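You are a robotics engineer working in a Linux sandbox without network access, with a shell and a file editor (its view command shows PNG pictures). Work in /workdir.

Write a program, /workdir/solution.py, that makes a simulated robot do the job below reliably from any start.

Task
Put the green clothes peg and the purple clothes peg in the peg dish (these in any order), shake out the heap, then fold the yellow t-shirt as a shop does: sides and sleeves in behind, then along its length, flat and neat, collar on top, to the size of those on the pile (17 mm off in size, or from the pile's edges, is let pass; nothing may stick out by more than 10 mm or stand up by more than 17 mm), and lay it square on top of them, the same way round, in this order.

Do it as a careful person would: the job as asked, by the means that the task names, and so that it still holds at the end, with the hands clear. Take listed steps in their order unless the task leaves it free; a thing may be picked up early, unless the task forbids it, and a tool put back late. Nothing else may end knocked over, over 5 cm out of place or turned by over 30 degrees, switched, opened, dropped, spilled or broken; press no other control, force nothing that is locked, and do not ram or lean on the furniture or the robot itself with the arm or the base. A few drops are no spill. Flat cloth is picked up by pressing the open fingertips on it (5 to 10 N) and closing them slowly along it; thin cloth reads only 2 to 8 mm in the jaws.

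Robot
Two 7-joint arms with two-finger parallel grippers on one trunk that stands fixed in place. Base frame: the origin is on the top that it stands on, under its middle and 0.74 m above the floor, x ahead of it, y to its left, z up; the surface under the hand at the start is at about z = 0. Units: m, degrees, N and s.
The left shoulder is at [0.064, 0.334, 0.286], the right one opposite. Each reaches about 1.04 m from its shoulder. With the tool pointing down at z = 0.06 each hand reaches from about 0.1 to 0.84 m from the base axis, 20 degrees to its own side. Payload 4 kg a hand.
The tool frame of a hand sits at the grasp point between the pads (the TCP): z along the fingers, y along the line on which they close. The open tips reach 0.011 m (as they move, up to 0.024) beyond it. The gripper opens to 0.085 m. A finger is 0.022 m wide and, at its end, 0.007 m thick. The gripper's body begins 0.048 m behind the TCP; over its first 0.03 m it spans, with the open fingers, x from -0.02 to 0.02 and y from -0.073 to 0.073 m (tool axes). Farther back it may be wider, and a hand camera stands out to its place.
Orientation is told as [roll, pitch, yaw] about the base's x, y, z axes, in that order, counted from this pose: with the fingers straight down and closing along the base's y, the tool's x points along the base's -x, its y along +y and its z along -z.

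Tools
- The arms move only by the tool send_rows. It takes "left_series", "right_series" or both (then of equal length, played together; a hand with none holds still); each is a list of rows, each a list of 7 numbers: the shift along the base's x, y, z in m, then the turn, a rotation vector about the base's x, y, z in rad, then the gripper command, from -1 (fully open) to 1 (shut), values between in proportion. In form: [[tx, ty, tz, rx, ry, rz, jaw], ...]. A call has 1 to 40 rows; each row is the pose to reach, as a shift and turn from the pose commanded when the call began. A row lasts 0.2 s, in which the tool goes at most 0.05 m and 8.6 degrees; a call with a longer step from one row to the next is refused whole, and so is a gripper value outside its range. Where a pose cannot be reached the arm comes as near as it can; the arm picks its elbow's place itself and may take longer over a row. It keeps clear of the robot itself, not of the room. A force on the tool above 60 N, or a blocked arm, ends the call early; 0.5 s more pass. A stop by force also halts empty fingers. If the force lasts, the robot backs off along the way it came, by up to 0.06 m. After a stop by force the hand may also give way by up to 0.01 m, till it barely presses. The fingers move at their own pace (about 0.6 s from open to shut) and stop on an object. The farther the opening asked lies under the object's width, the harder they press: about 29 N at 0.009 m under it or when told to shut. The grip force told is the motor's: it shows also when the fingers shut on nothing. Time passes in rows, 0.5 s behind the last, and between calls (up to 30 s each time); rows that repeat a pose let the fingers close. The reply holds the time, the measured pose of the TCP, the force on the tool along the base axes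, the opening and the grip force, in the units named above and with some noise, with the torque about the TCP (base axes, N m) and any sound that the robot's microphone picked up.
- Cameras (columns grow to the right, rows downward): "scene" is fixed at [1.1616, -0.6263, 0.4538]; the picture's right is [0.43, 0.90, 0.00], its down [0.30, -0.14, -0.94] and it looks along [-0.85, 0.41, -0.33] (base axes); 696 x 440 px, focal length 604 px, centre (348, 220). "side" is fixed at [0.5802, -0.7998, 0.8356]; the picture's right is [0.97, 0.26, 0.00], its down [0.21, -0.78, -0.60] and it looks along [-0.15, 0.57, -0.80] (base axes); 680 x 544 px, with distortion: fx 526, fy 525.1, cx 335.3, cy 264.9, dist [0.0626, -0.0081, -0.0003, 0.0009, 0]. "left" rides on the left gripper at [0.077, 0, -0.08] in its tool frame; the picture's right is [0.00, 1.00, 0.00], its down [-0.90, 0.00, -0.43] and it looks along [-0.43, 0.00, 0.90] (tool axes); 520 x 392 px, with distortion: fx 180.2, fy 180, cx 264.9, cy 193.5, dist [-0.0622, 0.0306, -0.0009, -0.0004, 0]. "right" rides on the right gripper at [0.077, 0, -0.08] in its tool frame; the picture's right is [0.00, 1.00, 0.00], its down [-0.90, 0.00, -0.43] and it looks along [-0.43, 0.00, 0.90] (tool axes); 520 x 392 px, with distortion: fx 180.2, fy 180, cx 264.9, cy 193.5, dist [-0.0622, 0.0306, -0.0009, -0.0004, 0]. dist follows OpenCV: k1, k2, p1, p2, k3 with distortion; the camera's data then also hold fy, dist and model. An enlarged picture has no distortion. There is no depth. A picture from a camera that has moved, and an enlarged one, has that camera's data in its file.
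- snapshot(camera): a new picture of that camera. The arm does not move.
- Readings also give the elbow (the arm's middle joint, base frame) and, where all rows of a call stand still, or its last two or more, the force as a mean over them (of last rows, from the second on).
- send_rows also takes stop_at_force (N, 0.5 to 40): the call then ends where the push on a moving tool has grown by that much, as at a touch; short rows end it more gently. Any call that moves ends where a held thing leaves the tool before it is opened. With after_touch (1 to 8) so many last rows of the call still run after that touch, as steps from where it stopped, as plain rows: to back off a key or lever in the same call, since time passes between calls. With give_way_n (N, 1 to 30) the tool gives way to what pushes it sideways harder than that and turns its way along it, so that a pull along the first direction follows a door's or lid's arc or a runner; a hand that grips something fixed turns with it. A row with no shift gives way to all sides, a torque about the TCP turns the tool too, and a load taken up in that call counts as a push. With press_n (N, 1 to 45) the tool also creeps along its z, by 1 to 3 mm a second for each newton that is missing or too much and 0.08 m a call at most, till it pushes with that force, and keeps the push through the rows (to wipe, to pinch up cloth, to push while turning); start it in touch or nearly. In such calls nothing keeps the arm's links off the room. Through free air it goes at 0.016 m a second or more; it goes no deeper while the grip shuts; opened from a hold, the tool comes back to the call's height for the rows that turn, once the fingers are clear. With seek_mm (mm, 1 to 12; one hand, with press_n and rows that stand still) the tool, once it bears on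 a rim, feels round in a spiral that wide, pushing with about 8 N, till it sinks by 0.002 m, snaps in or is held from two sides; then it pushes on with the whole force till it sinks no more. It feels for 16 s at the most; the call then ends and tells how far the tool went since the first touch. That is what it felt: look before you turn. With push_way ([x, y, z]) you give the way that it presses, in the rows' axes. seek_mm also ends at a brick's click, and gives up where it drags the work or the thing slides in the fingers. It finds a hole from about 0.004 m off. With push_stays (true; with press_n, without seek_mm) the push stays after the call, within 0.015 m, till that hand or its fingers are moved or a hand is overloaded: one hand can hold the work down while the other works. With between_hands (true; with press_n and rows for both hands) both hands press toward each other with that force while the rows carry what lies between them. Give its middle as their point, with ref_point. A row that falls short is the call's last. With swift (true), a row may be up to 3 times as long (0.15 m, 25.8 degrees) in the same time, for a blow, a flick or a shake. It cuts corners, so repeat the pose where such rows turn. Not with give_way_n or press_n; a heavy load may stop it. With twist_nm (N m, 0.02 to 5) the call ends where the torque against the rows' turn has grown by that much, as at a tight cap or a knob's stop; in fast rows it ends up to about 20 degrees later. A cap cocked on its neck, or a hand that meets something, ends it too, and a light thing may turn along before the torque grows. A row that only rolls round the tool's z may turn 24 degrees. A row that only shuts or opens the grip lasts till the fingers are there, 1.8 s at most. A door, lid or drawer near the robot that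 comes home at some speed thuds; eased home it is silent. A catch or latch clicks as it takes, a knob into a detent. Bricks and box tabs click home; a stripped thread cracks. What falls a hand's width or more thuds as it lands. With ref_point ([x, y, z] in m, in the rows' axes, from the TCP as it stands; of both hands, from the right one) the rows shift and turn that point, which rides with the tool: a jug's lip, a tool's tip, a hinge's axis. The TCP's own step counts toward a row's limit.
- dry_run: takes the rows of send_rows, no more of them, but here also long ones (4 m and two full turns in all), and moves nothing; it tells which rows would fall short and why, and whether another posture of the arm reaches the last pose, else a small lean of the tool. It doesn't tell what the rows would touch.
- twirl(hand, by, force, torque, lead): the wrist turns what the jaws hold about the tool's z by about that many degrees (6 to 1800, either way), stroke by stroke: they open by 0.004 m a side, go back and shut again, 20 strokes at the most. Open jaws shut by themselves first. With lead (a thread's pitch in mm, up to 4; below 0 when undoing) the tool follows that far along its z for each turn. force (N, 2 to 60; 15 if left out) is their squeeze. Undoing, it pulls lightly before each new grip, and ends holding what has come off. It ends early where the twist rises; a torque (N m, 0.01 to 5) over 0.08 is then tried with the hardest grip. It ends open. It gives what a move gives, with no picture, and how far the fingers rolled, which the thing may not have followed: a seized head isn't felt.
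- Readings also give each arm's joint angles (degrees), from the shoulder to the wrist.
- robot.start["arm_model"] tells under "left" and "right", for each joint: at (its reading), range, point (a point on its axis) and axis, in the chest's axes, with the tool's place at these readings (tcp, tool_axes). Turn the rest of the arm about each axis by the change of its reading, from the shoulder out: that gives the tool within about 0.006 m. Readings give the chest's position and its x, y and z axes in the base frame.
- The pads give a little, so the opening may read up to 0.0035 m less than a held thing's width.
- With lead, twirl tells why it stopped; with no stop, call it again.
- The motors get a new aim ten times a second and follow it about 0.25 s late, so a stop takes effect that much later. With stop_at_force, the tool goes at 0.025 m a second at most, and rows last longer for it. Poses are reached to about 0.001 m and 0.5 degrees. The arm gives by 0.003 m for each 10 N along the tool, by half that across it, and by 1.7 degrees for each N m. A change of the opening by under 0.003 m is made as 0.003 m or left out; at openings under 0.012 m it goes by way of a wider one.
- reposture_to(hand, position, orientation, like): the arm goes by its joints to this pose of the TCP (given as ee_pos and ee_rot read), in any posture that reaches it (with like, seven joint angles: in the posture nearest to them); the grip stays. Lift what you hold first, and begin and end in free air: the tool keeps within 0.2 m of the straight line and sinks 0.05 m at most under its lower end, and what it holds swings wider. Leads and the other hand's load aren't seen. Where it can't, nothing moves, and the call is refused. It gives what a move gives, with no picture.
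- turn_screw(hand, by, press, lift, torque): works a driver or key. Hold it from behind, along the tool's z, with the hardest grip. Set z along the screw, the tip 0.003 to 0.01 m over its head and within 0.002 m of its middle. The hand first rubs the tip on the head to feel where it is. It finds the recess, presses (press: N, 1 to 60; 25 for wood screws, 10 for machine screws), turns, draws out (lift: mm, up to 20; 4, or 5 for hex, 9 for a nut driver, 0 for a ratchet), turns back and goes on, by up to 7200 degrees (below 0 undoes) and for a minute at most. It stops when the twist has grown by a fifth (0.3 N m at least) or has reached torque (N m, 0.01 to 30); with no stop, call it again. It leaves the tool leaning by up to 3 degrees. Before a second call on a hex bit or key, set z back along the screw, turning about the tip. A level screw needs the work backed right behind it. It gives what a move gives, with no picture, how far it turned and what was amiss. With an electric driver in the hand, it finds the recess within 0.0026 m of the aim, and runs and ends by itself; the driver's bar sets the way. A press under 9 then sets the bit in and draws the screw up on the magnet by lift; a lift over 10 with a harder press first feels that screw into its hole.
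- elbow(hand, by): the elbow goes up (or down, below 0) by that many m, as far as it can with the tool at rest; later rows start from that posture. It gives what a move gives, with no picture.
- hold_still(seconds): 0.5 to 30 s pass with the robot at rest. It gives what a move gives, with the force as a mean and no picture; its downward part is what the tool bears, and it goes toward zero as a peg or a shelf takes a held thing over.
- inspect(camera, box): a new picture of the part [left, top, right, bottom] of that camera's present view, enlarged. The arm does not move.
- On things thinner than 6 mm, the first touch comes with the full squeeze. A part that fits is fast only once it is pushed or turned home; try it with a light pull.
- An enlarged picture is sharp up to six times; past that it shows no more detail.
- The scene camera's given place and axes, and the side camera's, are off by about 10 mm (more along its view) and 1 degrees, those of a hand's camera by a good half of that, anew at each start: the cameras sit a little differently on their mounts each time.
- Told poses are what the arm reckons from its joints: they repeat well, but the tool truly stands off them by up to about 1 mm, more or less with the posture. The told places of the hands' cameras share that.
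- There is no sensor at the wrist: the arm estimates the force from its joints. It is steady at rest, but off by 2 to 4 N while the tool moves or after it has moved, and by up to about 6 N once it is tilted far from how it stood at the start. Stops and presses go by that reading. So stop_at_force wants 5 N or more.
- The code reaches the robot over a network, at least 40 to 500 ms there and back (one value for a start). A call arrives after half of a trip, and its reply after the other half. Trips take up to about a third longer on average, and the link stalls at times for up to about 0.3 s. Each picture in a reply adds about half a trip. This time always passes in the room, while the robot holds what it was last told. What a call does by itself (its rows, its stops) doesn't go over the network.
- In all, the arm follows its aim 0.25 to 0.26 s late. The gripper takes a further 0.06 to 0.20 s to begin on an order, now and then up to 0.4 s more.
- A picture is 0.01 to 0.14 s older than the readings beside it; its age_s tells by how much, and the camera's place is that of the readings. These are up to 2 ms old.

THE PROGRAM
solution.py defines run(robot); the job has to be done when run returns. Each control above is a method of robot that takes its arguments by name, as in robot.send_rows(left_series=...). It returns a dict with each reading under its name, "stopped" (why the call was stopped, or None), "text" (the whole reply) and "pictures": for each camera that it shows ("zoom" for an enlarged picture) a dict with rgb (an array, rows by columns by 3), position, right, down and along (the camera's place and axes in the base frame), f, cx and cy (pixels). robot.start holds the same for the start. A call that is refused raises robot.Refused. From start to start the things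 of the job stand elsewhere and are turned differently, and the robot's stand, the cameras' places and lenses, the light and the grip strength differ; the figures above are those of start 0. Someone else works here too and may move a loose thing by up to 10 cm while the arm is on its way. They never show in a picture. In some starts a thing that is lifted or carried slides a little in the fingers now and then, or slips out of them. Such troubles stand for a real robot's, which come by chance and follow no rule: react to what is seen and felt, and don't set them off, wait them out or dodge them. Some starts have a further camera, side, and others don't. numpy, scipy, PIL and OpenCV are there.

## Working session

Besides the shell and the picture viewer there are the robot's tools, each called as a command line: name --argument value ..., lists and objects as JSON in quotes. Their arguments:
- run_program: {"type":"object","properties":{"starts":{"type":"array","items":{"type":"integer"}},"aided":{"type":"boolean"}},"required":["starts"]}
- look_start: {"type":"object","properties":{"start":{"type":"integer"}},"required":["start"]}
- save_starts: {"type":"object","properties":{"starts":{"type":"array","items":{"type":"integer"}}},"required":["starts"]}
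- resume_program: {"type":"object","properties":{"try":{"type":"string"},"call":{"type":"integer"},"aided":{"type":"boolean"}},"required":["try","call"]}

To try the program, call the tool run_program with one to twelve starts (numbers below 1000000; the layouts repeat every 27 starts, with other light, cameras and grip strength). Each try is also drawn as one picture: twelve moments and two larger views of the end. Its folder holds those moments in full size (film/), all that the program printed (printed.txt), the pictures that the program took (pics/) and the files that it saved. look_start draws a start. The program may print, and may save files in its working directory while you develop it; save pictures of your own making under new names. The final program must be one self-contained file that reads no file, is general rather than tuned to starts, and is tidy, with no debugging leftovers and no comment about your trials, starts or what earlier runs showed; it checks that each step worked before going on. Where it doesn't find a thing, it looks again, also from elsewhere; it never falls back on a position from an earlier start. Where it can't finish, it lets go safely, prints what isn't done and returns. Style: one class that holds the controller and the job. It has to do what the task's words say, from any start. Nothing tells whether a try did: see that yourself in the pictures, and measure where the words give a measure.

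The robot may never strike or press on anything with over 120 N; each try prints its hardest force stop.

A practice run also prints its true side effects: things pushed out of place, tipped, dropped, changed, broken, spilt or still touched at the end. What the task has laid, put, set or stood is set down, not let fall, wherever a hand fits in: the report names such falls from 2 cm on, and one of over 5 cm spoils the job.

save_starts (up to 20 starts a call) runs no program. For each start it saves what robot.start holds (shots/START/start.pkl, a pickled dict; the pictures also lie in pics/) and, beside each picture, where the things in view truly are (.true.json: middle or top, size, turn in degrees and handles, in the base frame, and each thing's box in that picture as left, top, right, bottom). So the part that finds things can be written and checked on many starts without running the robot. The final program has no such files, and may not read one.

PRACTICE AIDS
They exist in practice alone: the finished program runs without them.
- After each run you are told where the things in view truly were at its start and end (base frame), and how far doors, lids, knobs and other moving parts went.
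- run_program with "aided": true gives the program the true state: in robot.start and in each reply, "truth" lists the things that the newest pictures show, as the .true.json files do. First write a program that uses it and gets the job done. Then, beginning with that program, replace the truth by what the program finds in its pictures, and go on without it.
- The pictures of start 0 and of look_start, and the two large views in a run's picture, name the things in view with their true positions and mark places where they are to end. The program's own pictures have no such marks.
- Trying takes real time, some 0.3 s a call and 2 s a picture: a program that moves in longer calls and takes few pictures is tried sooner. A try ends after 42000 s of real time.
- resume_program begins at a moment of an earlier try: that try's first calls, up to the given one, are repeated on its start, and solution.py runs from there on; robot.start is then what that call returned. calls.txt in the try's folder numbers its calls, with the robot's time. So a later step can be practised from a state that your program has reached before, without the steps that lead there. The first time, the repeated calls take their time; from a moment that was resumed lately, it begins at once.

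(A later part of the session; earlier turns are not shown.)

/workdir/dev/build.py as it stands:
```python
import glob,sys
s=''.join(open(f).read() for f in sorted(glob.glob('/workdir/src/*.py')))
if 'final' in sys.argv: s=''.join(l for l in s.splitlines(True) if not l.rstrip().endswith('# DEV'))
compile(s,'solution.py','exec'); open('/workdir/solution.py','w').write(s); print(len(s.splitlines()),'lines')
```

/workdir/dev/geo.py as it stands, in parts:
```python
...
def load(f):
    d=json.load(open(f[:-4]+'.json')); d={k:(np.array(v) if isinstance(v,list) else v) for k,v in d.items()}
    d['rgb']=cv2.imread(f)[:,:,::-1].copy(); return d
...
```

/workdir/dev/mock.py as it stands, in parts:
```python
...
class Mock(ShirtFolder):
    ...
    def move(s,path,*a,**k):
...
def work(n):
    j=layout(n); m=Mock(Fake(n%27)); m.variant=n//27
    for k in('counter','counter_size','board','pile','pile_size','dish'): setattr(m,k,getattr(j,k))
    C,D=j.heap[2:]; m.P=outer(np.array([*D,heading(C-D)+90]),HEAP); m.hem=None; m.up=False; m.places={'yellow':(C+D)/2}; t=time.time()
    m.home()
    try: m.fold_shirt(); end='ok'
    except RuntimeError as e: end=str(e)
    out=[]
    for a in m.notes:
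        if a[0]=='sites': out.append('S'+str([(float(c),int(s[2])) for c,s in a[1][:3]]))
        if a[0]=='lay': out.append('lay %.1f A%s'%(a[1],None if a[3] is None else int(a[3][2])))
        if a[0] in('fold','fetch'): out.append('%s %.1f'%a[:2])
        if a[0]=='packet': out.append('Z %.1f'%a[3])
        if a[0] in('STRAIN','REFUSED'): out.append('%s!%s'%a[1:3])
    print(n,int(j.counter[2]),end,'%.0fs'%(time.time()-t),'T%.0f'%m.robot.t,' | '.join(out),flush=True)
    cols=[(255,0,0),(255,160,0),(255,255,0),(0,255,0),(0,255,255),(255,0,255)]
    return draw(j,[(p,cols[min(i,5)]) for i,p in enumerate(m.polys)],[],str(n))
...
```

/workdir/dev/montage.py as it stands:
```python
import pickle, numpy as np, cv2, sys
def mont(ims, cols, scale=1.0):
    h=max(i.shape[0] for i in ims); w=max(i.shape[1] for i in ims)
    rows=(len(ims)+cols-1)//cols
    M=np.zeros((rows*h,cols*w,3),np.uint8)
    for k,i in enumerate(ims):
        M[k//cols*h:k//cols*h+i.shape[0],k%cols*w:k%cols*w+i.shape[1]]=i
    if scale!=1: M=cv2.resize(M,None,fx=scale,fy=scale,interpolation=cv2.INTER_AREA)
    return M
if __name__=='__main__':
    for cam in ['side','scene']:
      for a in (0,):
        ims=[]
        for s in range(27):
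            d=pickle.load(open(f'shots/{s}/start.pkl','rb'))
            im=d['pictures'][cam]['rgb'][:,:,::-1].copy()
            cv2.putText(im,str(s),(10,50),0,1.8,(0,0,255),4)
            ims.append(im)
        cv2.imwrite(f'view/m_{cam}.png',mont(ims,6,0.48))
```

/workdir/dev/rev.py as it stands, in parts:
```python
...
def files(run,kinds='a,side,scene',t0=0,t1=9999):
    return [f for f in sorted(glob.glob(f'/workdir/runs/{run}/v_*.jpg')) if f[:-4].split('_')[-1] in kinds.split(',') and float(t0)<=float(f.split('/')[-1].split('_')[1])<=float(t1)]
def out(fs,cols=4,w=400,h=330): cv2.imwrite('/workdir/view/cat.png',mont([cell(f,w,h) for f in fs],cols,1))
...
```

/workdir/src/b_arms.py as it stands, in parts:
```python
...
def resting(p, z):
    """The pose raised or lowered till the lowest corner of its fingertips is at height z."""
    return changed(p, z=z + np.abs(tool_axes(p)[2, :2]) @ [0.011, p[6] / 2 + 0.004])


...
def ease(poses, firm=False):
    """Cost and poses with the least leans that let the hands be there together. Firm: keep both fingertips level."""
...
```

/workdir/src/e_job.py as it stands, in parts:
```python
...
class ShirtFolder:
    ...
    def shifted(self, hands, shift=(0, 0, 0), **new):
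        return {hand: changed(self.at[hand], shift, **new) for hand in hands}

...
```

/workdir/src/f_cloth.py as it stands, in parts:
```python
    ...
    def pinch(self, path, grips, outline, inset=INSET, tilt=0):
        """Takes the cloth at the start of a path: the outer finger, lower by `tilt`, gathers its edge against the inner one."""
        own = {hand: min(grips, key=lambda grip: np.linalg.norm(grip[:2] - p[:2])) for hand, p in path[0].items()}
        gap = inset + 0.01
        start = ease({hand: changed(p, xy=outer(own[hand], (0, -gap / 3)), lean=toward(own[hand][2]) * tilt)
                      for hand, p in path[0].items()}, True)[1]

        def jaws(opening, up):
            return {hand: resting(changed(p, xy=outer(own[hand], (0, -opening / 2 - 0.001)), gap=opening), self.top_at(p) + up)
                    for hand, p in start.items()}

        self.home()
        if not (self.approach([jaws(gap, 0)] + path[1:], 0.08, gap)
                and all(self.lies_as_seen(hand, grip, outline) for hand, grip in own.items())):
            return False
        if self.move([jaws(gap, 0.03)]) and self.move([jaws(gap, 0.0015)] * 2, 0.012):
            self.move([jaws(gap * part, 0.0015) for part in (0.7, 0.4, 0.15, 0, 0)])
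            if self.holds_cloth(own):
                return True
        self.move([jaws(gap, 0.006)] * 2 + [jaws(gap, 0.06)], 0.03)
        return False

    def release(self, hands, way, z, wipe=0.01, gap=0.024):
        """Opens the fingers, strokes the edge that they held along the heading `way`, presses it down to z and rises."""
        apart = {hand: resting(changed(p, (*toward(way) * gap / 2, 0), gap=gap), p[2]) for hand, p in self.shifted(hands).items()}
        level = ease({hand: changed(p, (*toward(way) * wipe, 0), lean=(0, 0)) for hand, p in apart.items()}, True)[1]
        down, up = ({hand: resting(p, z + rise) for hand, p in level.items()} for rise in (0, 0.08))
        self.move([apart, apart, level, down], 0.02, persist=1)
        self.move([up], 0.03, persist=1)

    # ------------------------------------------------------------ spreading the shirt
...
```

```bash
cd /workdir && python3 - <<'E'
p='src/f_cloth.py'; s=open(p).read()
s=s.replace("""        down, up = ({hand: resting(p, z + rise) for hand, p in level.items()} for rise in (0, 0.08))
        self.move([apart, apart, level, down], 0.02, persist=1)
        self.move([up], 0.03, persist=1)
""","""        self.move([apart, apart, level, {hand: resting(p, z) for hand, p in level.items()}], 0.02, persist=1)
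        self.move([ease(self.shifted(hands, z=z + rise))[1] for rise in (0.03, 0.08)], 0.03, persist=1)
""")
s=s.replace("if self.move([jaws(gap, 0.03)]) and","if self.move([ease(jaws(gap, 0.03))[1]]) and")
open(p,'w').write(s)
E
python3 - <<'E'
import pickle
s=pickle.load(open('/workdir/shots/0/start.pkl','rb'))
m=s['arm_model']['left']
print([j['range'] for j in m['joints']] if 'joints' in m else m)
E
python3 dev/build.py && cd dev && timeout 550 python3 mock.py 166 34 54 98 123 157 | cut -c1-400
```

```text
{'at': [41.66, 33.64, -2.82, 48.09, 1.62, 98.27, 136.25], 'range': [[-175.0, 175.0], [-126.0, 126.0], [-175.0, 175.0], [2.0, 145.0], [-175.0, 175.0], [-117.0, 117.0], [-175.0, 175.0]], 'point': [[0.06, 0.33, -0.1283], [0.0636, 0.334, 0.0], [0.1549, 0.2613, 0.1752], [0.2375, 0.1793, 0.3505], [0.382, 0.032, 0.3808], [0.4576, -0.0407, 0.3961], [0.4576, -0.0407, 0.2286]], 'axis': [[0.0, 0.0, -1.0], [0.6647, 0.7471, 0.0], [0.4139, -0.3682, 0.8325], [0.6945, 0.719, -0.0272], [0.7145, -0.6846, 0.1444], [0.6918, 0.7221, 0.0008], [0.001, 0.0002, -1.0]], 'slides': [False, False, False, False, False, False, False], 'tcp': [0.4578, -0.0407, 0.0866], 'tool_axes': [[-1.0, 0.0004, -0.001], [0.0004, 1.0, 0.0002], [0.001, 0.0002, -1.0]]}
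1296 lines
34 0 ok 59s T135 S[(3.61, 30), (4.7, -150), (5.79, -180)] | lay 1.5 A0 | lay 5.1 A30 | fold 0.3 | fold 0.1 | fold 1.0 | Z 2.3 | pinch!3/4 l19 r0 o4 | pinch!0/6 l19 r0 o4
54 -45 ok 113s T131 S[(0.88, -135), (1.0, -150), (1.02, -120)] | lay 0.8 A-135 | lay 1.2 A-135 | fold 0.0 | fold 0.0 | fold 0.5 | Z 1.3
98 0 ok 73s T135 S[(1.51, -120), (2.04, -150), (2.08, -135)] | lay 1.0 A-60 | lay 2.2 A-120 | fold 0.1 | fold 0.2 | fold 0.6 | Z 1.4
123 -45 ok 98s T132 S[(1.19, -135), (1.5, 135), (1.53, 150)] | lay 1.2 A-135 | lay 1.6 A-135 | fold 0.0 | fold 0.1 | fold 0.4 | Z 2.0
157 0 ok 80s T136 S[(1.33, -120), (1.51, -150), (2.03, -135)] | lay 0.9 A-105 | draw_out!6/18 l0 r28 o0 | lay 1.9 A-120 | fold 0.1 | fold 0.2 | fold 0.6 | Z 1.4multiprocessing.pool.RemoteTraceback: 
"""
Traceback (most recent call last):
  File "/workdir/dev/mock.py", line 48, in work
    try: m.fold_shirt(); end='ok'
         ~~~~~~~~~~~~^^
  File "solution.py", line 1228, in fold_shirt
  File "solution.py", line 1052, in plan_sites
  File "solution.py", line 1247, in knob
IndexError: list index out of range
"""

The above exception was the direct cause of the following exception:

Traceback (most recent call last):
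  File "/workdir/dev/mock.py", line 63, in <module>
    show(Pool(2).map(work,ns,1),min(7,len(ns)),0.9 if len(ns)>6 else 1.3)
         ~~~~~~~~~~~^^^^^^^^^^^
IndexError: list index out of range
```

```bash
cd /workdir && sed -i 's|m.variant=n//27|m.variant=n//27%6|' dev/mock.py && rm -rf src_013 && cp -r src src_013
```

```text
(no output)
```

run_program --starts '[166,34,54,98,123,157]' --aided true

```text
start 166: the program ran to its end; ended at 470 s after 261 calls; force stops 0; side effects: none; picture: runs/013_start166/film.png
truly, at the start (base frame, m): green clothes peg middle [0.551, 0.18, 0.021], turned 44.0 degrees; peg dish top [0.662, 0.253, 0.016], turned 43.0 degrees; purple clothes peg middle [0.587, 0.215, 0.021], turned 44.0 degrees; yellow t-shirt middle [0.213, 0.629, 0.032], its own corners (two of the hem, then the upper outer ends) [[0.256, 0.563, 0.001], [0.214, 0.622, 0.001], [0.274, 0.721, 0.001], [0.174, 0.543, 0.001]], the middle of its top edge [0.191, 0.714, 0.005], 21% lying open; folded blue t-shirt middle [0.494, 0.378, 0.043], turned 45.0 degrees; folded red t-shirt middle [0.488, 0.382, 0.022], turned 44.0 degrees; laundry board middle [0.528, 0.339, 0.006], turned 44.0 degrees
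truly, at the end (base frame, m): green clothes peg middle [0.68, 0.254, 0.025], turned 136.0 degrees; peg dish top [0.668, 0.268, 0.016], turned 44.0 degrees; purple clothes peg middle [0.657, 0.276, 0.025], turned 134.0 degrees; yellow t-shirt middle [0.266, 0.063, 0.007], its own corners (two of the hem, then the upper outer ends) [[0.241, 0.319, 0.012], [0.393, 0.242, 0.015], [0.345, 0.008, 0.027], [0.118, -0.006, 0.028]], the middle of its top edge [0.201, -0.132, 0.002], 71% lying open; folded blue t-shirt middle [0.498, 0.386, 0.043], turned 46.0 degrees; folded red t-shirt middle [0.49, 0.391, 0.022], turned 45.0 degrees; laundry board middle [0.533, 0.349, 0.006], turned 46.0 degrees
Not done: a side of the shirt cannot be folded in
took 3656 s ....................................................................................................................................................................................................................................................................................................................................................................................................................................................................................................................................................................................................................................................................................................................................................................................................................................................................................................................................................................................................................................................................................................................................................................................................................................................................................................................................................

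start 34: the program ran to its end; ended at 423 s after 236 calls; force stops 0; side effects: none; picture: runs/013_start34/film.png
truly, at the start (base frame, m): green clothes peg middle [0.285, -0.321, 0.018], turned 142.0 degrees; peg dish top [0.458, -0.322, 0.016], turned 175.0 degrees; purple clothes peg middle [0.356, -0.314, 0.021], turned -5.0 degrees; yellow t-shirt middle [0.302, 0.253, 0.032], its own corners (two of the hem, then the upper outer ends) [[0.296, 0.174, 0.001], [0.298, 0.247, 0.001], [0.407, 0.288, 0.001], [0.218, 0.209, 0.001]], the middle of its top edge [0.337, 0.333, 0.005], 21% lying open; peg dish middle [0.458, -0.322, 0.027], turned -5.0 degrees; folded blue t-shirt middle [0.417, -0.137, 0.043], turned -4.0 degrees; laundry board middle [0.411, -0.188, 0.006], turned -5.0 degrees; folded red t-shirt middle [0.42, -0.13, 0.022], turned -5.0 degrees
truly, at the end (base frame, m): green clothes peg middle [0.459, -0.294, 0.022], turned 50.0 degrees; peg dish top [0.46, -0.313, 0.016], turned 177.0 degrees; purple clothes peg middle [0.458, -0.33, 0.025], turned -93.0 degrees; yellow t-shirt middle [0.422, -0.146, 0.069], its own corners (two of the hem, then the upper outer ends) [[0.361, -0.067, 0.056], [0.506, -0.07, 0.059], [0.47, -0.158, 0.061], [0.425, -0.117, 0.082]], the middle of its top edge [0.448, -0.026, 0.055], 31% lying open; peg dish middle [0.46, -0.313, 0.027], turned -3.0 degrees; folded blue t-shirt middle [0.415, -0.129, 0.043], turned -3.0 degrees; laundry board middle [0.411, -0.177, 0.006], turned -3.0 degrees; folded red t-shirt middle [0.418, -0.12, 0.022], turned -4.0 degrees
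took 4350 s ....................................................................................................................................................................................................................................................................................................................................................................................................................................................................................................................................................................................................................................................................................................................................................................................................................................................................................................................................................................................................................................................................................................................................................................................................................................................................................................................................................

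start 54: the program ran to its end; ended at 490 s after 240 calls; force stops 0; side effects: none; picture: runs/013_start54/film.png
truly, at the start (base frame, m): green clothes peg middle [0.28, -0.494, 0.021], turned -51.0 degrees; peg dish top [0.375, -0.613, 0.016], turned 129.0 degrees; purple clothes peg middle [0.311, -0.533, 0.021], turned -51.0 degrees; yellow t-shirt middle [0.709, -0.103, 0.032], its own corners (two of the hem, then the upper outer ends) [[0.66, -0.165, 0.001], [0.702, -0.106, 0.001], [0.816, -0.132, 0.001], [0.615, -0.093, 0.001]], the middle of its top edge [0.782, -0.056, 0.005], 20% lying open; folded blue t-shirt middle [0.482, -0.457, 0.043], turned -51.0 degrees; folded red t-shirt middle [0.49, -0.455, 0.022], turned -52.0 degrees; laundry board middle [0.441, -0.487, 0.006], turned -51.0 degrees; peg dish middle [0.375, -0.613, 0.027], turned -51.0 degrees
truly, at the end (base frame, m): green clothes peg middle [0.386, -0.603, 0.025], turned -143.0 degrees; peg dish top [0.373, -0.614, 0.016], turned 129.0 degrees; purple clothes peg middle [0.361, -0.622, 0.025], turned -140.0 degrees; yellow t-shirt middle [0.337, -0.417, 0.045], its own corners (two of the hem, then the upper outer ends) [[0.465, -0.39, 0.081], [0.321, -0.46, 0.065], [0.281, -0.381, 0.029], [0.303, -0.434, 0.042]], the middle of its top edge [0.236, -0.389, 0.012], 22% lying open; folded blue t-shirt middle [0.482, -0.457, 0.043], turned -51.0 degrees; folded red t-shirt middle [0.49, -0.455, 0.022], turned -52.0 degrees; laundry board middle [0.441, -0.487, 0.006], turned -51.0 degrees
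took 4584 s ....................................................................................................................................................................................................................................................................................................................................................................................................................................................................................................................................................................................................................................................................................................................................................................................................................................................................................................................................................................................................................................................................................................................................................................................................................................................................................................................................................

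start 98: the program ran to its end; ended at 415 s after 232 calls; force stops 0; side effects: none; picture: runs/013_start98/film.png
truly, at the start (base frame, m): green clothes peg middle [0.509, -0.315, 0.021], turned 3.0 degrees; peg dish top [0.661, -0.307, 0.016], turned -177.0 degrees; purple clothes peg middle [0.559, -0.312, 0.021], turned 3.0 degrees; yellow t-shirt middle [0.577, 0.26, 0.032], its own corners (two of the hem, then the upper outer ends) [[0.583, 0.18, 0.001], [0.573, 0.253, 0.001], [0.674, 0.311, 0.001], [0.501, 0.203, 0.001]], the middle of its top edge [0.598, 0.344, 0.005], 21% lying open; folded blue t-shirt middle [0.596, -0.128, 0.043], turned 4.0 degrees; folded red t-shirt middle [0.592, -0.119, 0.022], turned 2.0 degrees; laundry board middle [0.597, -0.18, 0.006], turned 3.0 degrees; peg dish middle [0.661, -0.307, 0.027], turned 3.0 degrees
truly, at the end (base frame, m): green clothes peg middle [0.66, -0.321, 0.025], turned -86.0 degrees; peg dish top [0.66, -0.305, 0.016], turned -177.0 degrees; purple clothes peg middle [0.659, -0.29, 0.025], turned 93.0 degrees; yellow t-shirt middle [0.595, -0.13, 0.065], its own corners (two of the hem, then the upper outer ends) [[0.494, -0.073, 0.026], [0.704, -0.08, 0.035], [0.589, -0.086, 0.059], [0.519, -0.054, 0.056]], the middle of its top edge [0.599, -0.003, 0.05], 35% lying open; folded blue t-shirt middle [0.596, -0.128, 0.043], turned 4.0 degrees; laundry board middle [0.597, -0.18, 0.006], turned 3.0 degrees; folded red t-shirt middle [0.592, -0.119, 0.022], turned 2.0 degrees; peg dish middle [0.66, -0.305, 0.027], turned 3.0 degrees
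took 4168 s ....................................................................................................................................................................................................................................................................................................................................................................................................................................................................................................................................................................................................................................................................................................................................................................................................................................................................................................................................................................................................................................................................................................................................................................................................................................................................................................................................................

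start 123: the program ran to its end; ended at 453 s after 231 calls; force stops 0; side effects: none; picture: runs/013_start123/film.png
truly, at the start (base frame, m): green clothes peg middle [0.262, -0.584, 0.021], turned -47.0 degrees; peg dish top [0.366, -0.694, 0.016], turned 133.0 degrees; purple clothes peg middle [0.296, -0.62, 0.021], turned -47.0 degrees; yellow t-shirt middle [0.71, -0.236, 0.032], its own corners (two of the hem, then the upper outer ends) [[0.651, -0.29, 0.001], [0.703, -0.238, 0.001], [0.81, -0.282, 0.001], [0.619, -0.211, 0.001]], the middle of its top edge [0.79, -0.201, 0.005], 21% lying open; peg dish middle [0.366, -0.694, 0.027], turned -47.0 degrees; laundry board middle [0.422, -0.563, 0.006], turned -47.0 degrees; folded blue t-shirt middle [0.461, -0.53, 0.043], turned -46.0 degrees; folded red t-shirt middle [0.466, -0.525, 0.022], turned -47.0 degrees
truly, at the end (base frame, m): green clothes peg middle [0.377, -0.682, 0.025], turned 42.0 degrees; peg dish top [0.365, -0.695, 0.016], turned 134.0 degrees; purple clothes peg middle [0.353, -0.704, 0.025], turned 44.0 degrees; yellow t-shirt middle [0.448, -0.55, 0.067], its own corners (two of the hem, then the upper outer ends) [[0.493, -0.452, 0.065], [0.551, -0.489, 0.061], [0.43, -0.533, 0.068], [0.436, -0.532, 0.061]], the middle of its top edge [0.52, -0.482, 0.081], 28% lying open; folded blue t-shirt middle [0.461, -0.53, 0.043], turned -46.0 degrees; folded red t-shirt middle [0.466, -0.525, 0.022], turned -47.0 degrees; laundry board middle [0.422, -0.563, 0.006], turned -47.0 degrees
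took 4391 s ....................................................................................................................................................................................................................................................................................................................................................................................................................................................................................................................................................................................................................................................................................................................................................................................................................................................................................................................................................................................................................................................................................................................................................................................................................................................................................................................................................

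start 157: the program ran to its end; ended at 468 s after 235 calls; force stops 0; side effects: none; picture: runs/013_start157/film.png
truly, at the start (base frame, m): green clothes peg middle [0.496, -0.31, 0.018], turned 56.0 degrees; peg dish top [0.656, -0.328, 0.016], turned 178.0 degrees; purple clothes peg middle [0.554, -0.325, 0.021], turned -2.0 degrees; yellow t-shirt middle [0.541, 0.247, 0.032], its own corners (two of the hem, then the upper outer ends) [[0.525, 0.169, 0.001], [0.536, 0.241, 0.001], [0.649, 0.269, 0.001], [0.452, 0.214, 0.001]], the middle of its top edge [0.585, 0.322, 0.005], 21% lying open; peg dish middle [0.656, -0.328, 0.027], turned -2.0 degrees; laundry board middle [0.603, -0.197, 0.006], turned -2.0 degrees; folded blue t-shirt middle [0.607, -0.145, 0.043], turned -1.0 degrees; folded red t-shirt middle [0.607, -0.138, 0.022], turned -3.0 degrees
truly, at the end (base frame, m): green clothes peg middle [0.654, -0.344, 0.022], turned 24.0 degrees; peg dish top [0.655, -0.326, 0.016], turned 178.0 degrees; purple clothes peg middle [0.655, -0.309, 0.025], turned -92.0 degrees; yellow t-shirt middle [0.61, -0.152, 0.066], its own corners (two of the hem, then the upper outer ends) [[0.559, -0.08, 0.058], [0.69, -0.08, 0.057], [0.593, -0.078, 0.067], [0.623, -0.101, 0.065]], the middle of its top edge [0.601, -0.026, 0.052], 32% lying open; folded blue t-shirt middle [0.607, -0.145, 0.043], turned -1.0 degrees; laundry board middle [0.603, -0.197, 0.006], turned -2.0 degrees; peg dish middle [0.655, -0.326, 0.027], turned -2.0 degrees; folded red t-shirt middle [0.607, -0.138, 0.022], turned -3.0 degrees
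took 4628 s ....................................................................................................................................................................................................................................................................................................................................................................................................................................................................................................................................................................................................................................................................................................................................................................................................................................................................................................................................................................................................................................................................................................................................................................................................................................................................................................................................................
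```

```bash
cd /workdir && W=240 dev/lg 013_start34 013_start98 013_start157 | grep -v '\] edge'; python3 - <<'E'
import sys; sys.path.insert(0,'dev')
from rev import *
fs=files('013_start157','a,side,scene',150,9999)
print(len(fs)); out(fs[-20:],5,360,290)
E
```

```text
== 013_start34
[680s t=170.2] shirt [ 0.2413 0.3078 295.2017] body [0.0831 0.2703 0.2806] sleeves 0.23810071327342705 0.26172288216757655 hem False up False [(2.81, 0.258, 0.205, 99, 137, 0.064), (3.0, 0.258, 0.207, 104, 123, 0.05)]
[681s t=170.2] lay 0.848214129119868 [([ 0.4013, 0.2794, -158.7251]), ([ 0.2226, 0.2055, 21.2749])] [0.2017 0.18 0. ]
[1171s t=202.7] span 0.48
[1547s t=221.8] shirt [ 0.4887 0.1707 178.9691] body [0.0055 0.1225 0.131 ] sleeves 0.05045154513310942 0.06599669972380354 hem True up True [(0.47, 0.314, 0.309, 110, 92, 0.116), (3.14, 0.346, 0.308, 92, 93, 0.012)]
[1550s t=221.8] lay 5.070064242189908 [([ 0.4666, 0.3142, 178.8917]), ([ 0.4613, 0.0315, 180.1231])] [ 0.169 0.1181 15. ]
[1810s t=248.8] span 0.29799999999999993
[2119s t=266.1] shirt [ 0.1526 0.123 14.2702] body [0.0016 0.0061 0.0096] sleeves 0.041836181640625 0.017082550602865055 hem True up False [(0.52, 0.32, 0.314, 101, 93, 0.099), (2.85, 0.294, 0.261, 116, 101, 0.018)]
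[2120s t=266.1] fold 0.4858069554237042 [([ 0.1368, 0.2581, -75.7298]), ([ 0.3804, 0.3717, -75.7298])]
[2711s t=298.9] side -1 -0.088 [ 0.1495 0.1213 14.739 ] [[-0.085, 0.1644], [-0.0862, 0.1556], [-0.0857, 0.1595], [-0.0829, 0.2142], [-0.0869, 0.2069], [-0.0918, 0.164]]
[2711s t=298.9] fold 0.04943509787420718 [([ 0.2078, -0.012 , 104.739 ]), ([ 0.4978, 0.0032, 104.739 ])]
[3057s t=328.2] side 1 0.09431418346972766 [ 0.1493 0.1262 17.9803] [[-0.0856, 0.1042], [-0.0852, 0.1122], [-0.0862, 0.1122], [-0.0845, 0.1077], [-0.094, 0.1149], [-0.0917, 0.1155]]
[3057s t=328.2] strip [ 0.3621 0.1823 18.0987] [0.1978 0.4476] -0.2205251800561261
[3058s t=328.2] fold 1.4205148860995356 [([ 0.1519, 0.1904, 18.0987]), ([ 0.1934, 0.0504, 18.0987])]
[3461s t=360.9] folded [-0.1068 0.0062] [0.1063 0.2245]
[3473s t=365.9] packet [ 0.4751 0.2159 22.8276] [0.1995 0.2229] 1.4026005902244658
[4344s t=418.3] placed [ 0.0081 -0.0025] -3.8720898610198162 [0.2138 0.2368] [-0.1008 -0.1185] [0.123 0.1143]
== 013_start98
[659s t=165.5] shirt [ 0.5051 0.3036 304.4766] body [0.0837 0.2709 0.2807] sleeves 0.23826251750633604 0.26191924764798286 hem False up False [(2.6, 0.258, 0.207, 106, 116, 0.064), (2.61, 0.28, 0.228, 112, 98, 0.043)]
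[667s t=165.5] lay 1.0102385901836053 [([ 0.6673, 0.301 , -149.1358]), ([ 0.5044, 0.1989, 30.8642])] [ 0.43 0.3683 -90. ]
[1164s t=201.5] span 0.4799999999999999
[1580s t=223.3] shirt [ 0.4444 0.0813 93.4209] body [0.0038 0.1184 0.1259] sleeves 0.050856143756333315 0.06497502699030569 hem True up True [(0.56, 0.314, 0.308, 110, 98, 0.105), (3.46, 0.294, 0.264, 98, 135, 0.004)]
[1582s t=223.3] lay 2.065618341705422 [([ 0.5844, 0.1142, 92.2744]), ([ 0.3041, 0.1008, 90.5756])] [ 0.5271 0.2296 -150. ]
[1946s t=253.6] span 0.298
[2351s t=270.9] shirt [ 0.5393 0.2331 211.0078] body [0.0011 0.0057 0.0102] sleeves 0.011096322746106828 0.018727032831983244 hem False up False [(1.31, 0.314, 0.311, 96, 96, 0.03), (1.92, 0.31, 0.296, 89, 129, 0.026)]
[2351s t=270.9] fold 0.017873343218575033 [([ 0.5946, 0.107 , 121.0078]), ([ 0.3694, -0.1148, 121.0078])]
[2828s t=301.2] side -1 -0.088 [ 0.5418 0.2354 212.413 ] [[-0.0885, 0.1564], [-0.0889, 0.1565], [-0.0897, 0.1596], [-0.0873, 0.2133], [-0.0865, 0.2396], [-0.085, 0.1704]]
[2828s t=301.2] fold 0.22687617631167695 [([ 0.4525, 0.3402, 302.413 ]), ([ 0.1508, 0.2375, 302.413 ])]
[3099s t=334.4] side 1 0.09150122323248452 [ 0.5418 0.2355 213.4978] [[-0.0882, 0.0939], [-0.0882, 0.0962], [-0.0895, 0.0955], [-0.0886, 0.0963], [-0.0886, 0.0942], [-0.086, 0.0951]]
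[3099s t=334.4] strip [ 0.3574 0.1175 213.6917] [0.1845 0.4526] -0.22033021406780104
[3099s t=334.4] fold 0.5317254596324839 [([ 0.5627, 0.1666, 213.6917]), ([ 0.4861, 0.291 , 213.6917])]
[3460s t=364.8] folded [-0.0937 -0.0009] [0.1001 0.2305]
[3475s t=369.9] packet [ 0.2604 0.0568 212.5342] [0.1914 0.2302] 1.4826687127505587
[4162s t=410.8] placed [-0.0008 0.005 ] 4.452710422949025 [0.2375 0.2444] [-0.1256 -0.1134] [0.1251 0.1253]
== 013_start157
[743s t=187.4] shirt [ 0.4981 0.3245 275.0103] body [0.09 0.263 0.2712] sleeves 0.24292907838005906 0.25565266862378655 hem False up False [(2.69, 0.278, 0.229, 117, 100, 0.042), (2.78, 0.256, 0.206, 106, 122, 0.058)]
[752s t=187.4] lay 1.1413986514681969 [([ 0.6389, 0.263 , -165.5236]), ([ 0.4543, 0.2109, 14.4764])] [ 0.4607 0.2307 -135. ]
[1306s t=230.9] span 0.48000000000000004
[1784s t=253.8] shirt [ 0.2745 0.0186 49.0783] body [0.0043 0.126 0.1323] sleeves 0.055085684018589265 0.06958201248040849 hem True up True [(0.65, 0.318, 0.31, 105, 100, 0.093), (3.43, 0.354, 0.319, 87, 105, 0.011)]
[1786s t=253.8] lay 1.6771126650812054 [([ 0.3979, -0.056 , 48.5145]), ([ 0.1882, 0.1325, 45.1033])] [ 0.5371 0.2196 -150. ]
[2061s t=283.8] span 0.298
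[2606s t=302.3] shirt [ 0.5684 0.2373 208.7296] body [0.0013 0.0061 0.0279] sleeves 0.010223006884331537 0.04893487752744398 hem False up False [(1.26, 0.32, 0.314, 98, 109, 0.042), (2.9, 0.284, 0.258, 101, 130, 0.024)]
[2606s t=302.3] fold 0.017410392363236424 [([ 0.6169, 0.1062, 118.7296]), ([ 0.3874, -0.1062, 118.7296])]
[2968s t=334.8] side -1 -0.088 [ 0.5735 0.2421 210.5995] [[-0.0925, 0.1577], [-0.0908, 0.157], [-0.0877, 0.1603], [-0.0847, 0.1963], [-0.0848, 0.204], [-0.0827, 0.1397]]
[2968s t=334.8] fold 0.03868515953587637 [([ 0.4843, 0.3493, 300.5995]), ([ 0.1976, 0.2284, 300.5995])]
[3322s t=368.6] side 1 0.09181800203922888 [ 0.575 0.2392 210.0771] [[-0.0886, 0.0885], [-0.0879, 0.0935], [-0.0885, 0.096], [-0.0883, 0.095], [-0.0895, 0.0956], [-0.0853, 0.0941]]
[3322s t=368.6] strip [ 0.3838 0.1319 209.8165] [0.1841 0.444 ] -0.21921249121510988
[3322s t=368.6] fold 0.5859658879533818 [([ 0.5932, 0.1678, 209.8165]), ([ 0.5198, 0.294 , 209.8165])]
[3669s t=403.7] folded [-0.1054 0.0023] [0.0969 0.2403]
[3685s t=410.5] packet [ 0.2791 0.0689 206.0902] [0.1929 0.2308] 1.4657928830892786
[4623s t=462.1] placed [0.0017 0.0047] -0.05738880749234454 [0.2106 0.2455] [-0.1091 -0.1181] [0.1139 0.1275]
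37
```

View /workdir/view/cat.png

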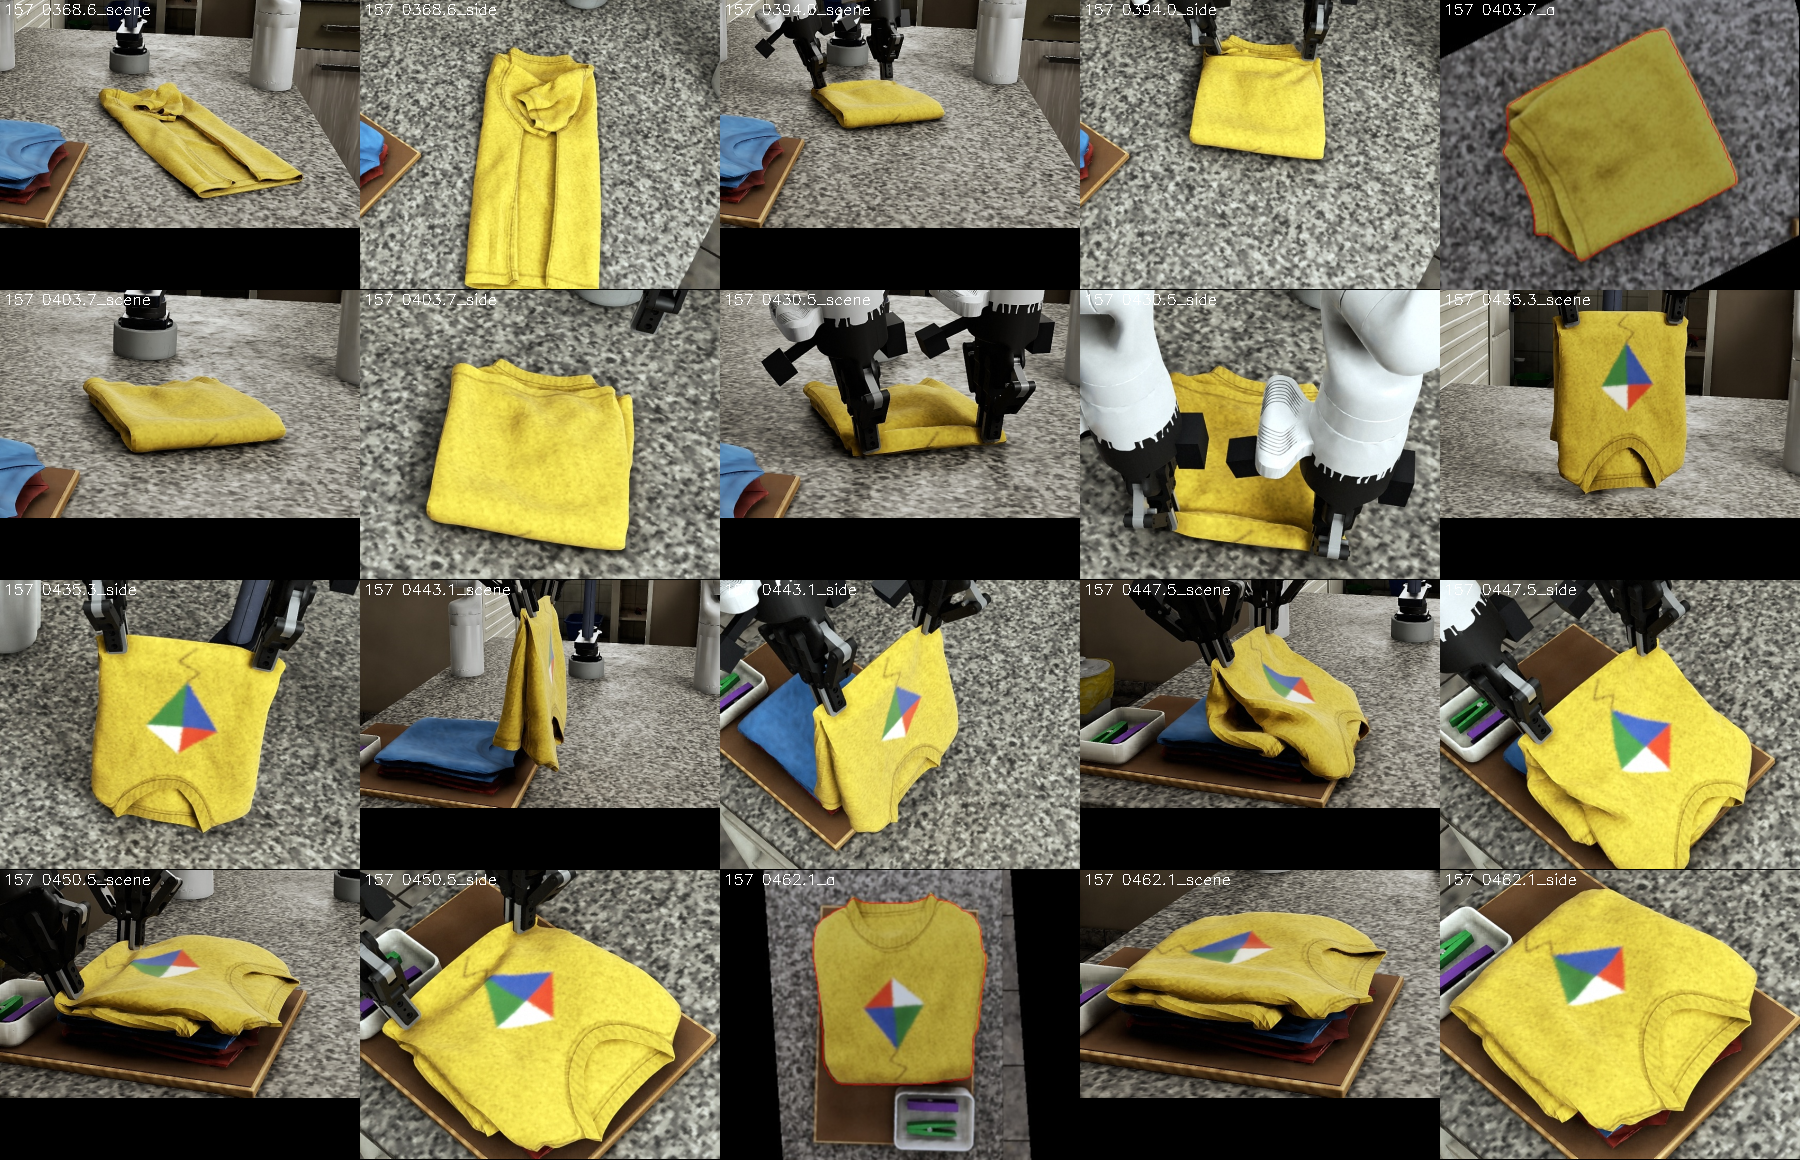

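```bash
cd /workdir && python3 - <<'E'
import sys; sys.path.insert(0,'dev')
from rev import *
fs=files('013_start98','a,side,scene',330,9999)+files('013_start34','a,side,scene',325,9999)
print(len(fs)); out(fs,6,300,240)
E
grep TRUTH runs/013_start157/log.txt | tail -7 | cut -c1-600; for r in 34 98 123; do grep TRUTH runs/013_start$r/log.txt | tail -1 | cut -c1-600; done
```

```text
42
[3666s t=403.7] TRUTH {'centre': [0.293, 0.075, 0.012], 'corners': [[0.248, -0.054, 0.014], [0.417, 0.032, 0.014], [0.34, 0.201, 0.016], [0.163, 0.112, 0.009]], 'top_z': 0.035, 'own_corners': [[0.212, 0.053, 0.009], [0.233, -0.003, 0.008], [0.238, 0.105, 0.008], [0.282, 0.049, 0.014]], 'lies_open': 0.29, 'neck': [0.184, 0.02, 0.002]}
[3879s t=430.5] TRUTH {'centre': [0.293, 0.075, 0.011], 'corners': [[0.252, -0.054, 0.017], [0.406, 0.023, 0.017], [0.328, 0.196, 0.001], [0.165, 0.114, 0.009]], 'top_z': 0.035, 'own_corners': [[0.212, 0.055, 0.012], [0.236, -0.003, 0.009], [0.239, 0.106, 0.008], [0.284, 0.049, 0.014]], 'lies_open': 0.27, 'neck': [0.185, 0.022, 0.002]}
[4052s t=435.3] TRUTH {'centre': [0.222, 0.039, 0.144], 'corners': [[0.208, -0.055, 0.07], [0.276, -0.033, 0.07], [0.205, 0.133, 0.08], [0.146, 0.086, 0.062]], 'top_z': 0.254, 'own_corners': [[0.196, 0.063, 0.056], [0.239, -0.008, 0.062], [0.213, 0.086, 0.093], [0.225, 0.018, 0.108]], 'lies_open': 0.09, 'neck': [0.247, 0.046, 0.011]}
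[4244s t=443.1] TRUTH {'centre': [0.612, -0.009, 0.175], 'corners': [[0.527, -0.067, 0.101], [0.711, -0.052, 0.099], [0.702, 0.027, 0.085], [0.513, 0.015, 0.105]], 'top_z': 0.286, 'own_corners': [[0.562, -0.024, 0.089], [0.692, -0.017, 0.091], [0.597, -0.001, 0.104], [0.625, -0.025, 0.126]], 'lies_open': 0.11, 'neck': [0.615, 0.012, 0.045]}
[4371s t=447.5] TRUTH {'centre': [0.61, -0.107, 0.084], 'corners': [[0.516, -0.176, 0.106], [0.711, -0.164, 0.08], [0.695, -0.018, 0.03], [0.514, -0.027, 0.05]], 'top_z': 0.163, 'own_corners': [[0.559, -0.061, 0.055], [0.689, -0.07, 0.058], [0.594, -0.057, 0.054], [0.619, -0.089, 0.065]], 'lies_open': 0.23, 'neck': [0.615, -0.021, 0.014]}
[4468s t=450.5] TRUTH {'centre': [0.61, -0.145, 0.066], 'corners': [[0.514, -0.238, 0.058], [0.703, -0.241, 0.072], [0.69, -0.03, 0.063], [0.511, -0.038, 0.052]], 'top_z': 0.088, 'own_corners': [[0.561, -0.072, 0.059], [0.689, -0.078, 0.057], [0.593, -0.072, 0.064], [0.622, -0.097, 0.064]], 'lies_open': 0.31, 'neck': [0.608, -0.02, 0.042]}
[4620s t=462.1] TRUTH {'centre': [0.61, -0.152, 0.066], 'corners': [[0.525, -0.262, 0.06], [0.7, -0.256, 0.062], [0.701, -0.045, 0.057], [0.505, -0.051, 0.058]], 'top_z': 0.088, 'own_corners': [[0.559, -0.08, 0.058], [0.69, -0.08, 0.057], [0.593, -0.078, 0.067], [0.623, -0.101, 0.065]], 'lies_open': 0.32, 'neck': [0.601, -0.026, 0.052]}
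[4342s t=418.3] TRUTH {'centre': [0.422, -0.146, 0.069], 'corners': [[0.503, -0.245, 0.063], [0.5, -0.019, 0.059], [0.33, -0.035, 0.06], [0.321, -0.227, 0.062]], 'top_z': 0.093, 'own_corners': [[0.361, -0.067, 0.056], [0.506, -0.07, 0.059], [0.47, -0.158, 0.061], [0.425, -0.117, 0.082]], 'lies_open': 0.31, 'neck': [0.448, -0.026, 0.055]}
[4161s t=410.8] TRUTH {'centre': [0.595, -0.13, 0.065], 'corners': [[0.521, -0.234, 0.064], [0.692, -0.23, 0.067], [0.7, -0.026, 0.065], [0.452, -0.057, 0.033]], 'top_z': 0.091, 'own_corners': [[0.494, -0.073, 0.026], [0.704, -0.08, 0.035], [0.589, -0.086, 0.059], [0.519, -0.054, 0.056]], 'lies_open': 0.35, 'neck': [0.599, -0.003, 0.05]}
[4382s t=447.6] TRUTH {'centre': [0.448, -0.55, 0.067], 'corners': [[0.314, -0.56, 0.074], [0.466, -0.681, 0.072], [0.596, -0.525, 0.066], [0.457, -0.399, 0.055]], 'top_z': 0.095, 'own_corners': [[0.493, -0.452, 0.065], [0.551, -0.489, 0.061], [0.43, -0.533, 0.068], [0.436, -0.532, 0.061]], 'lies_open': 0.28, 'neck': [0.52, -0.482, 0.081]}
```

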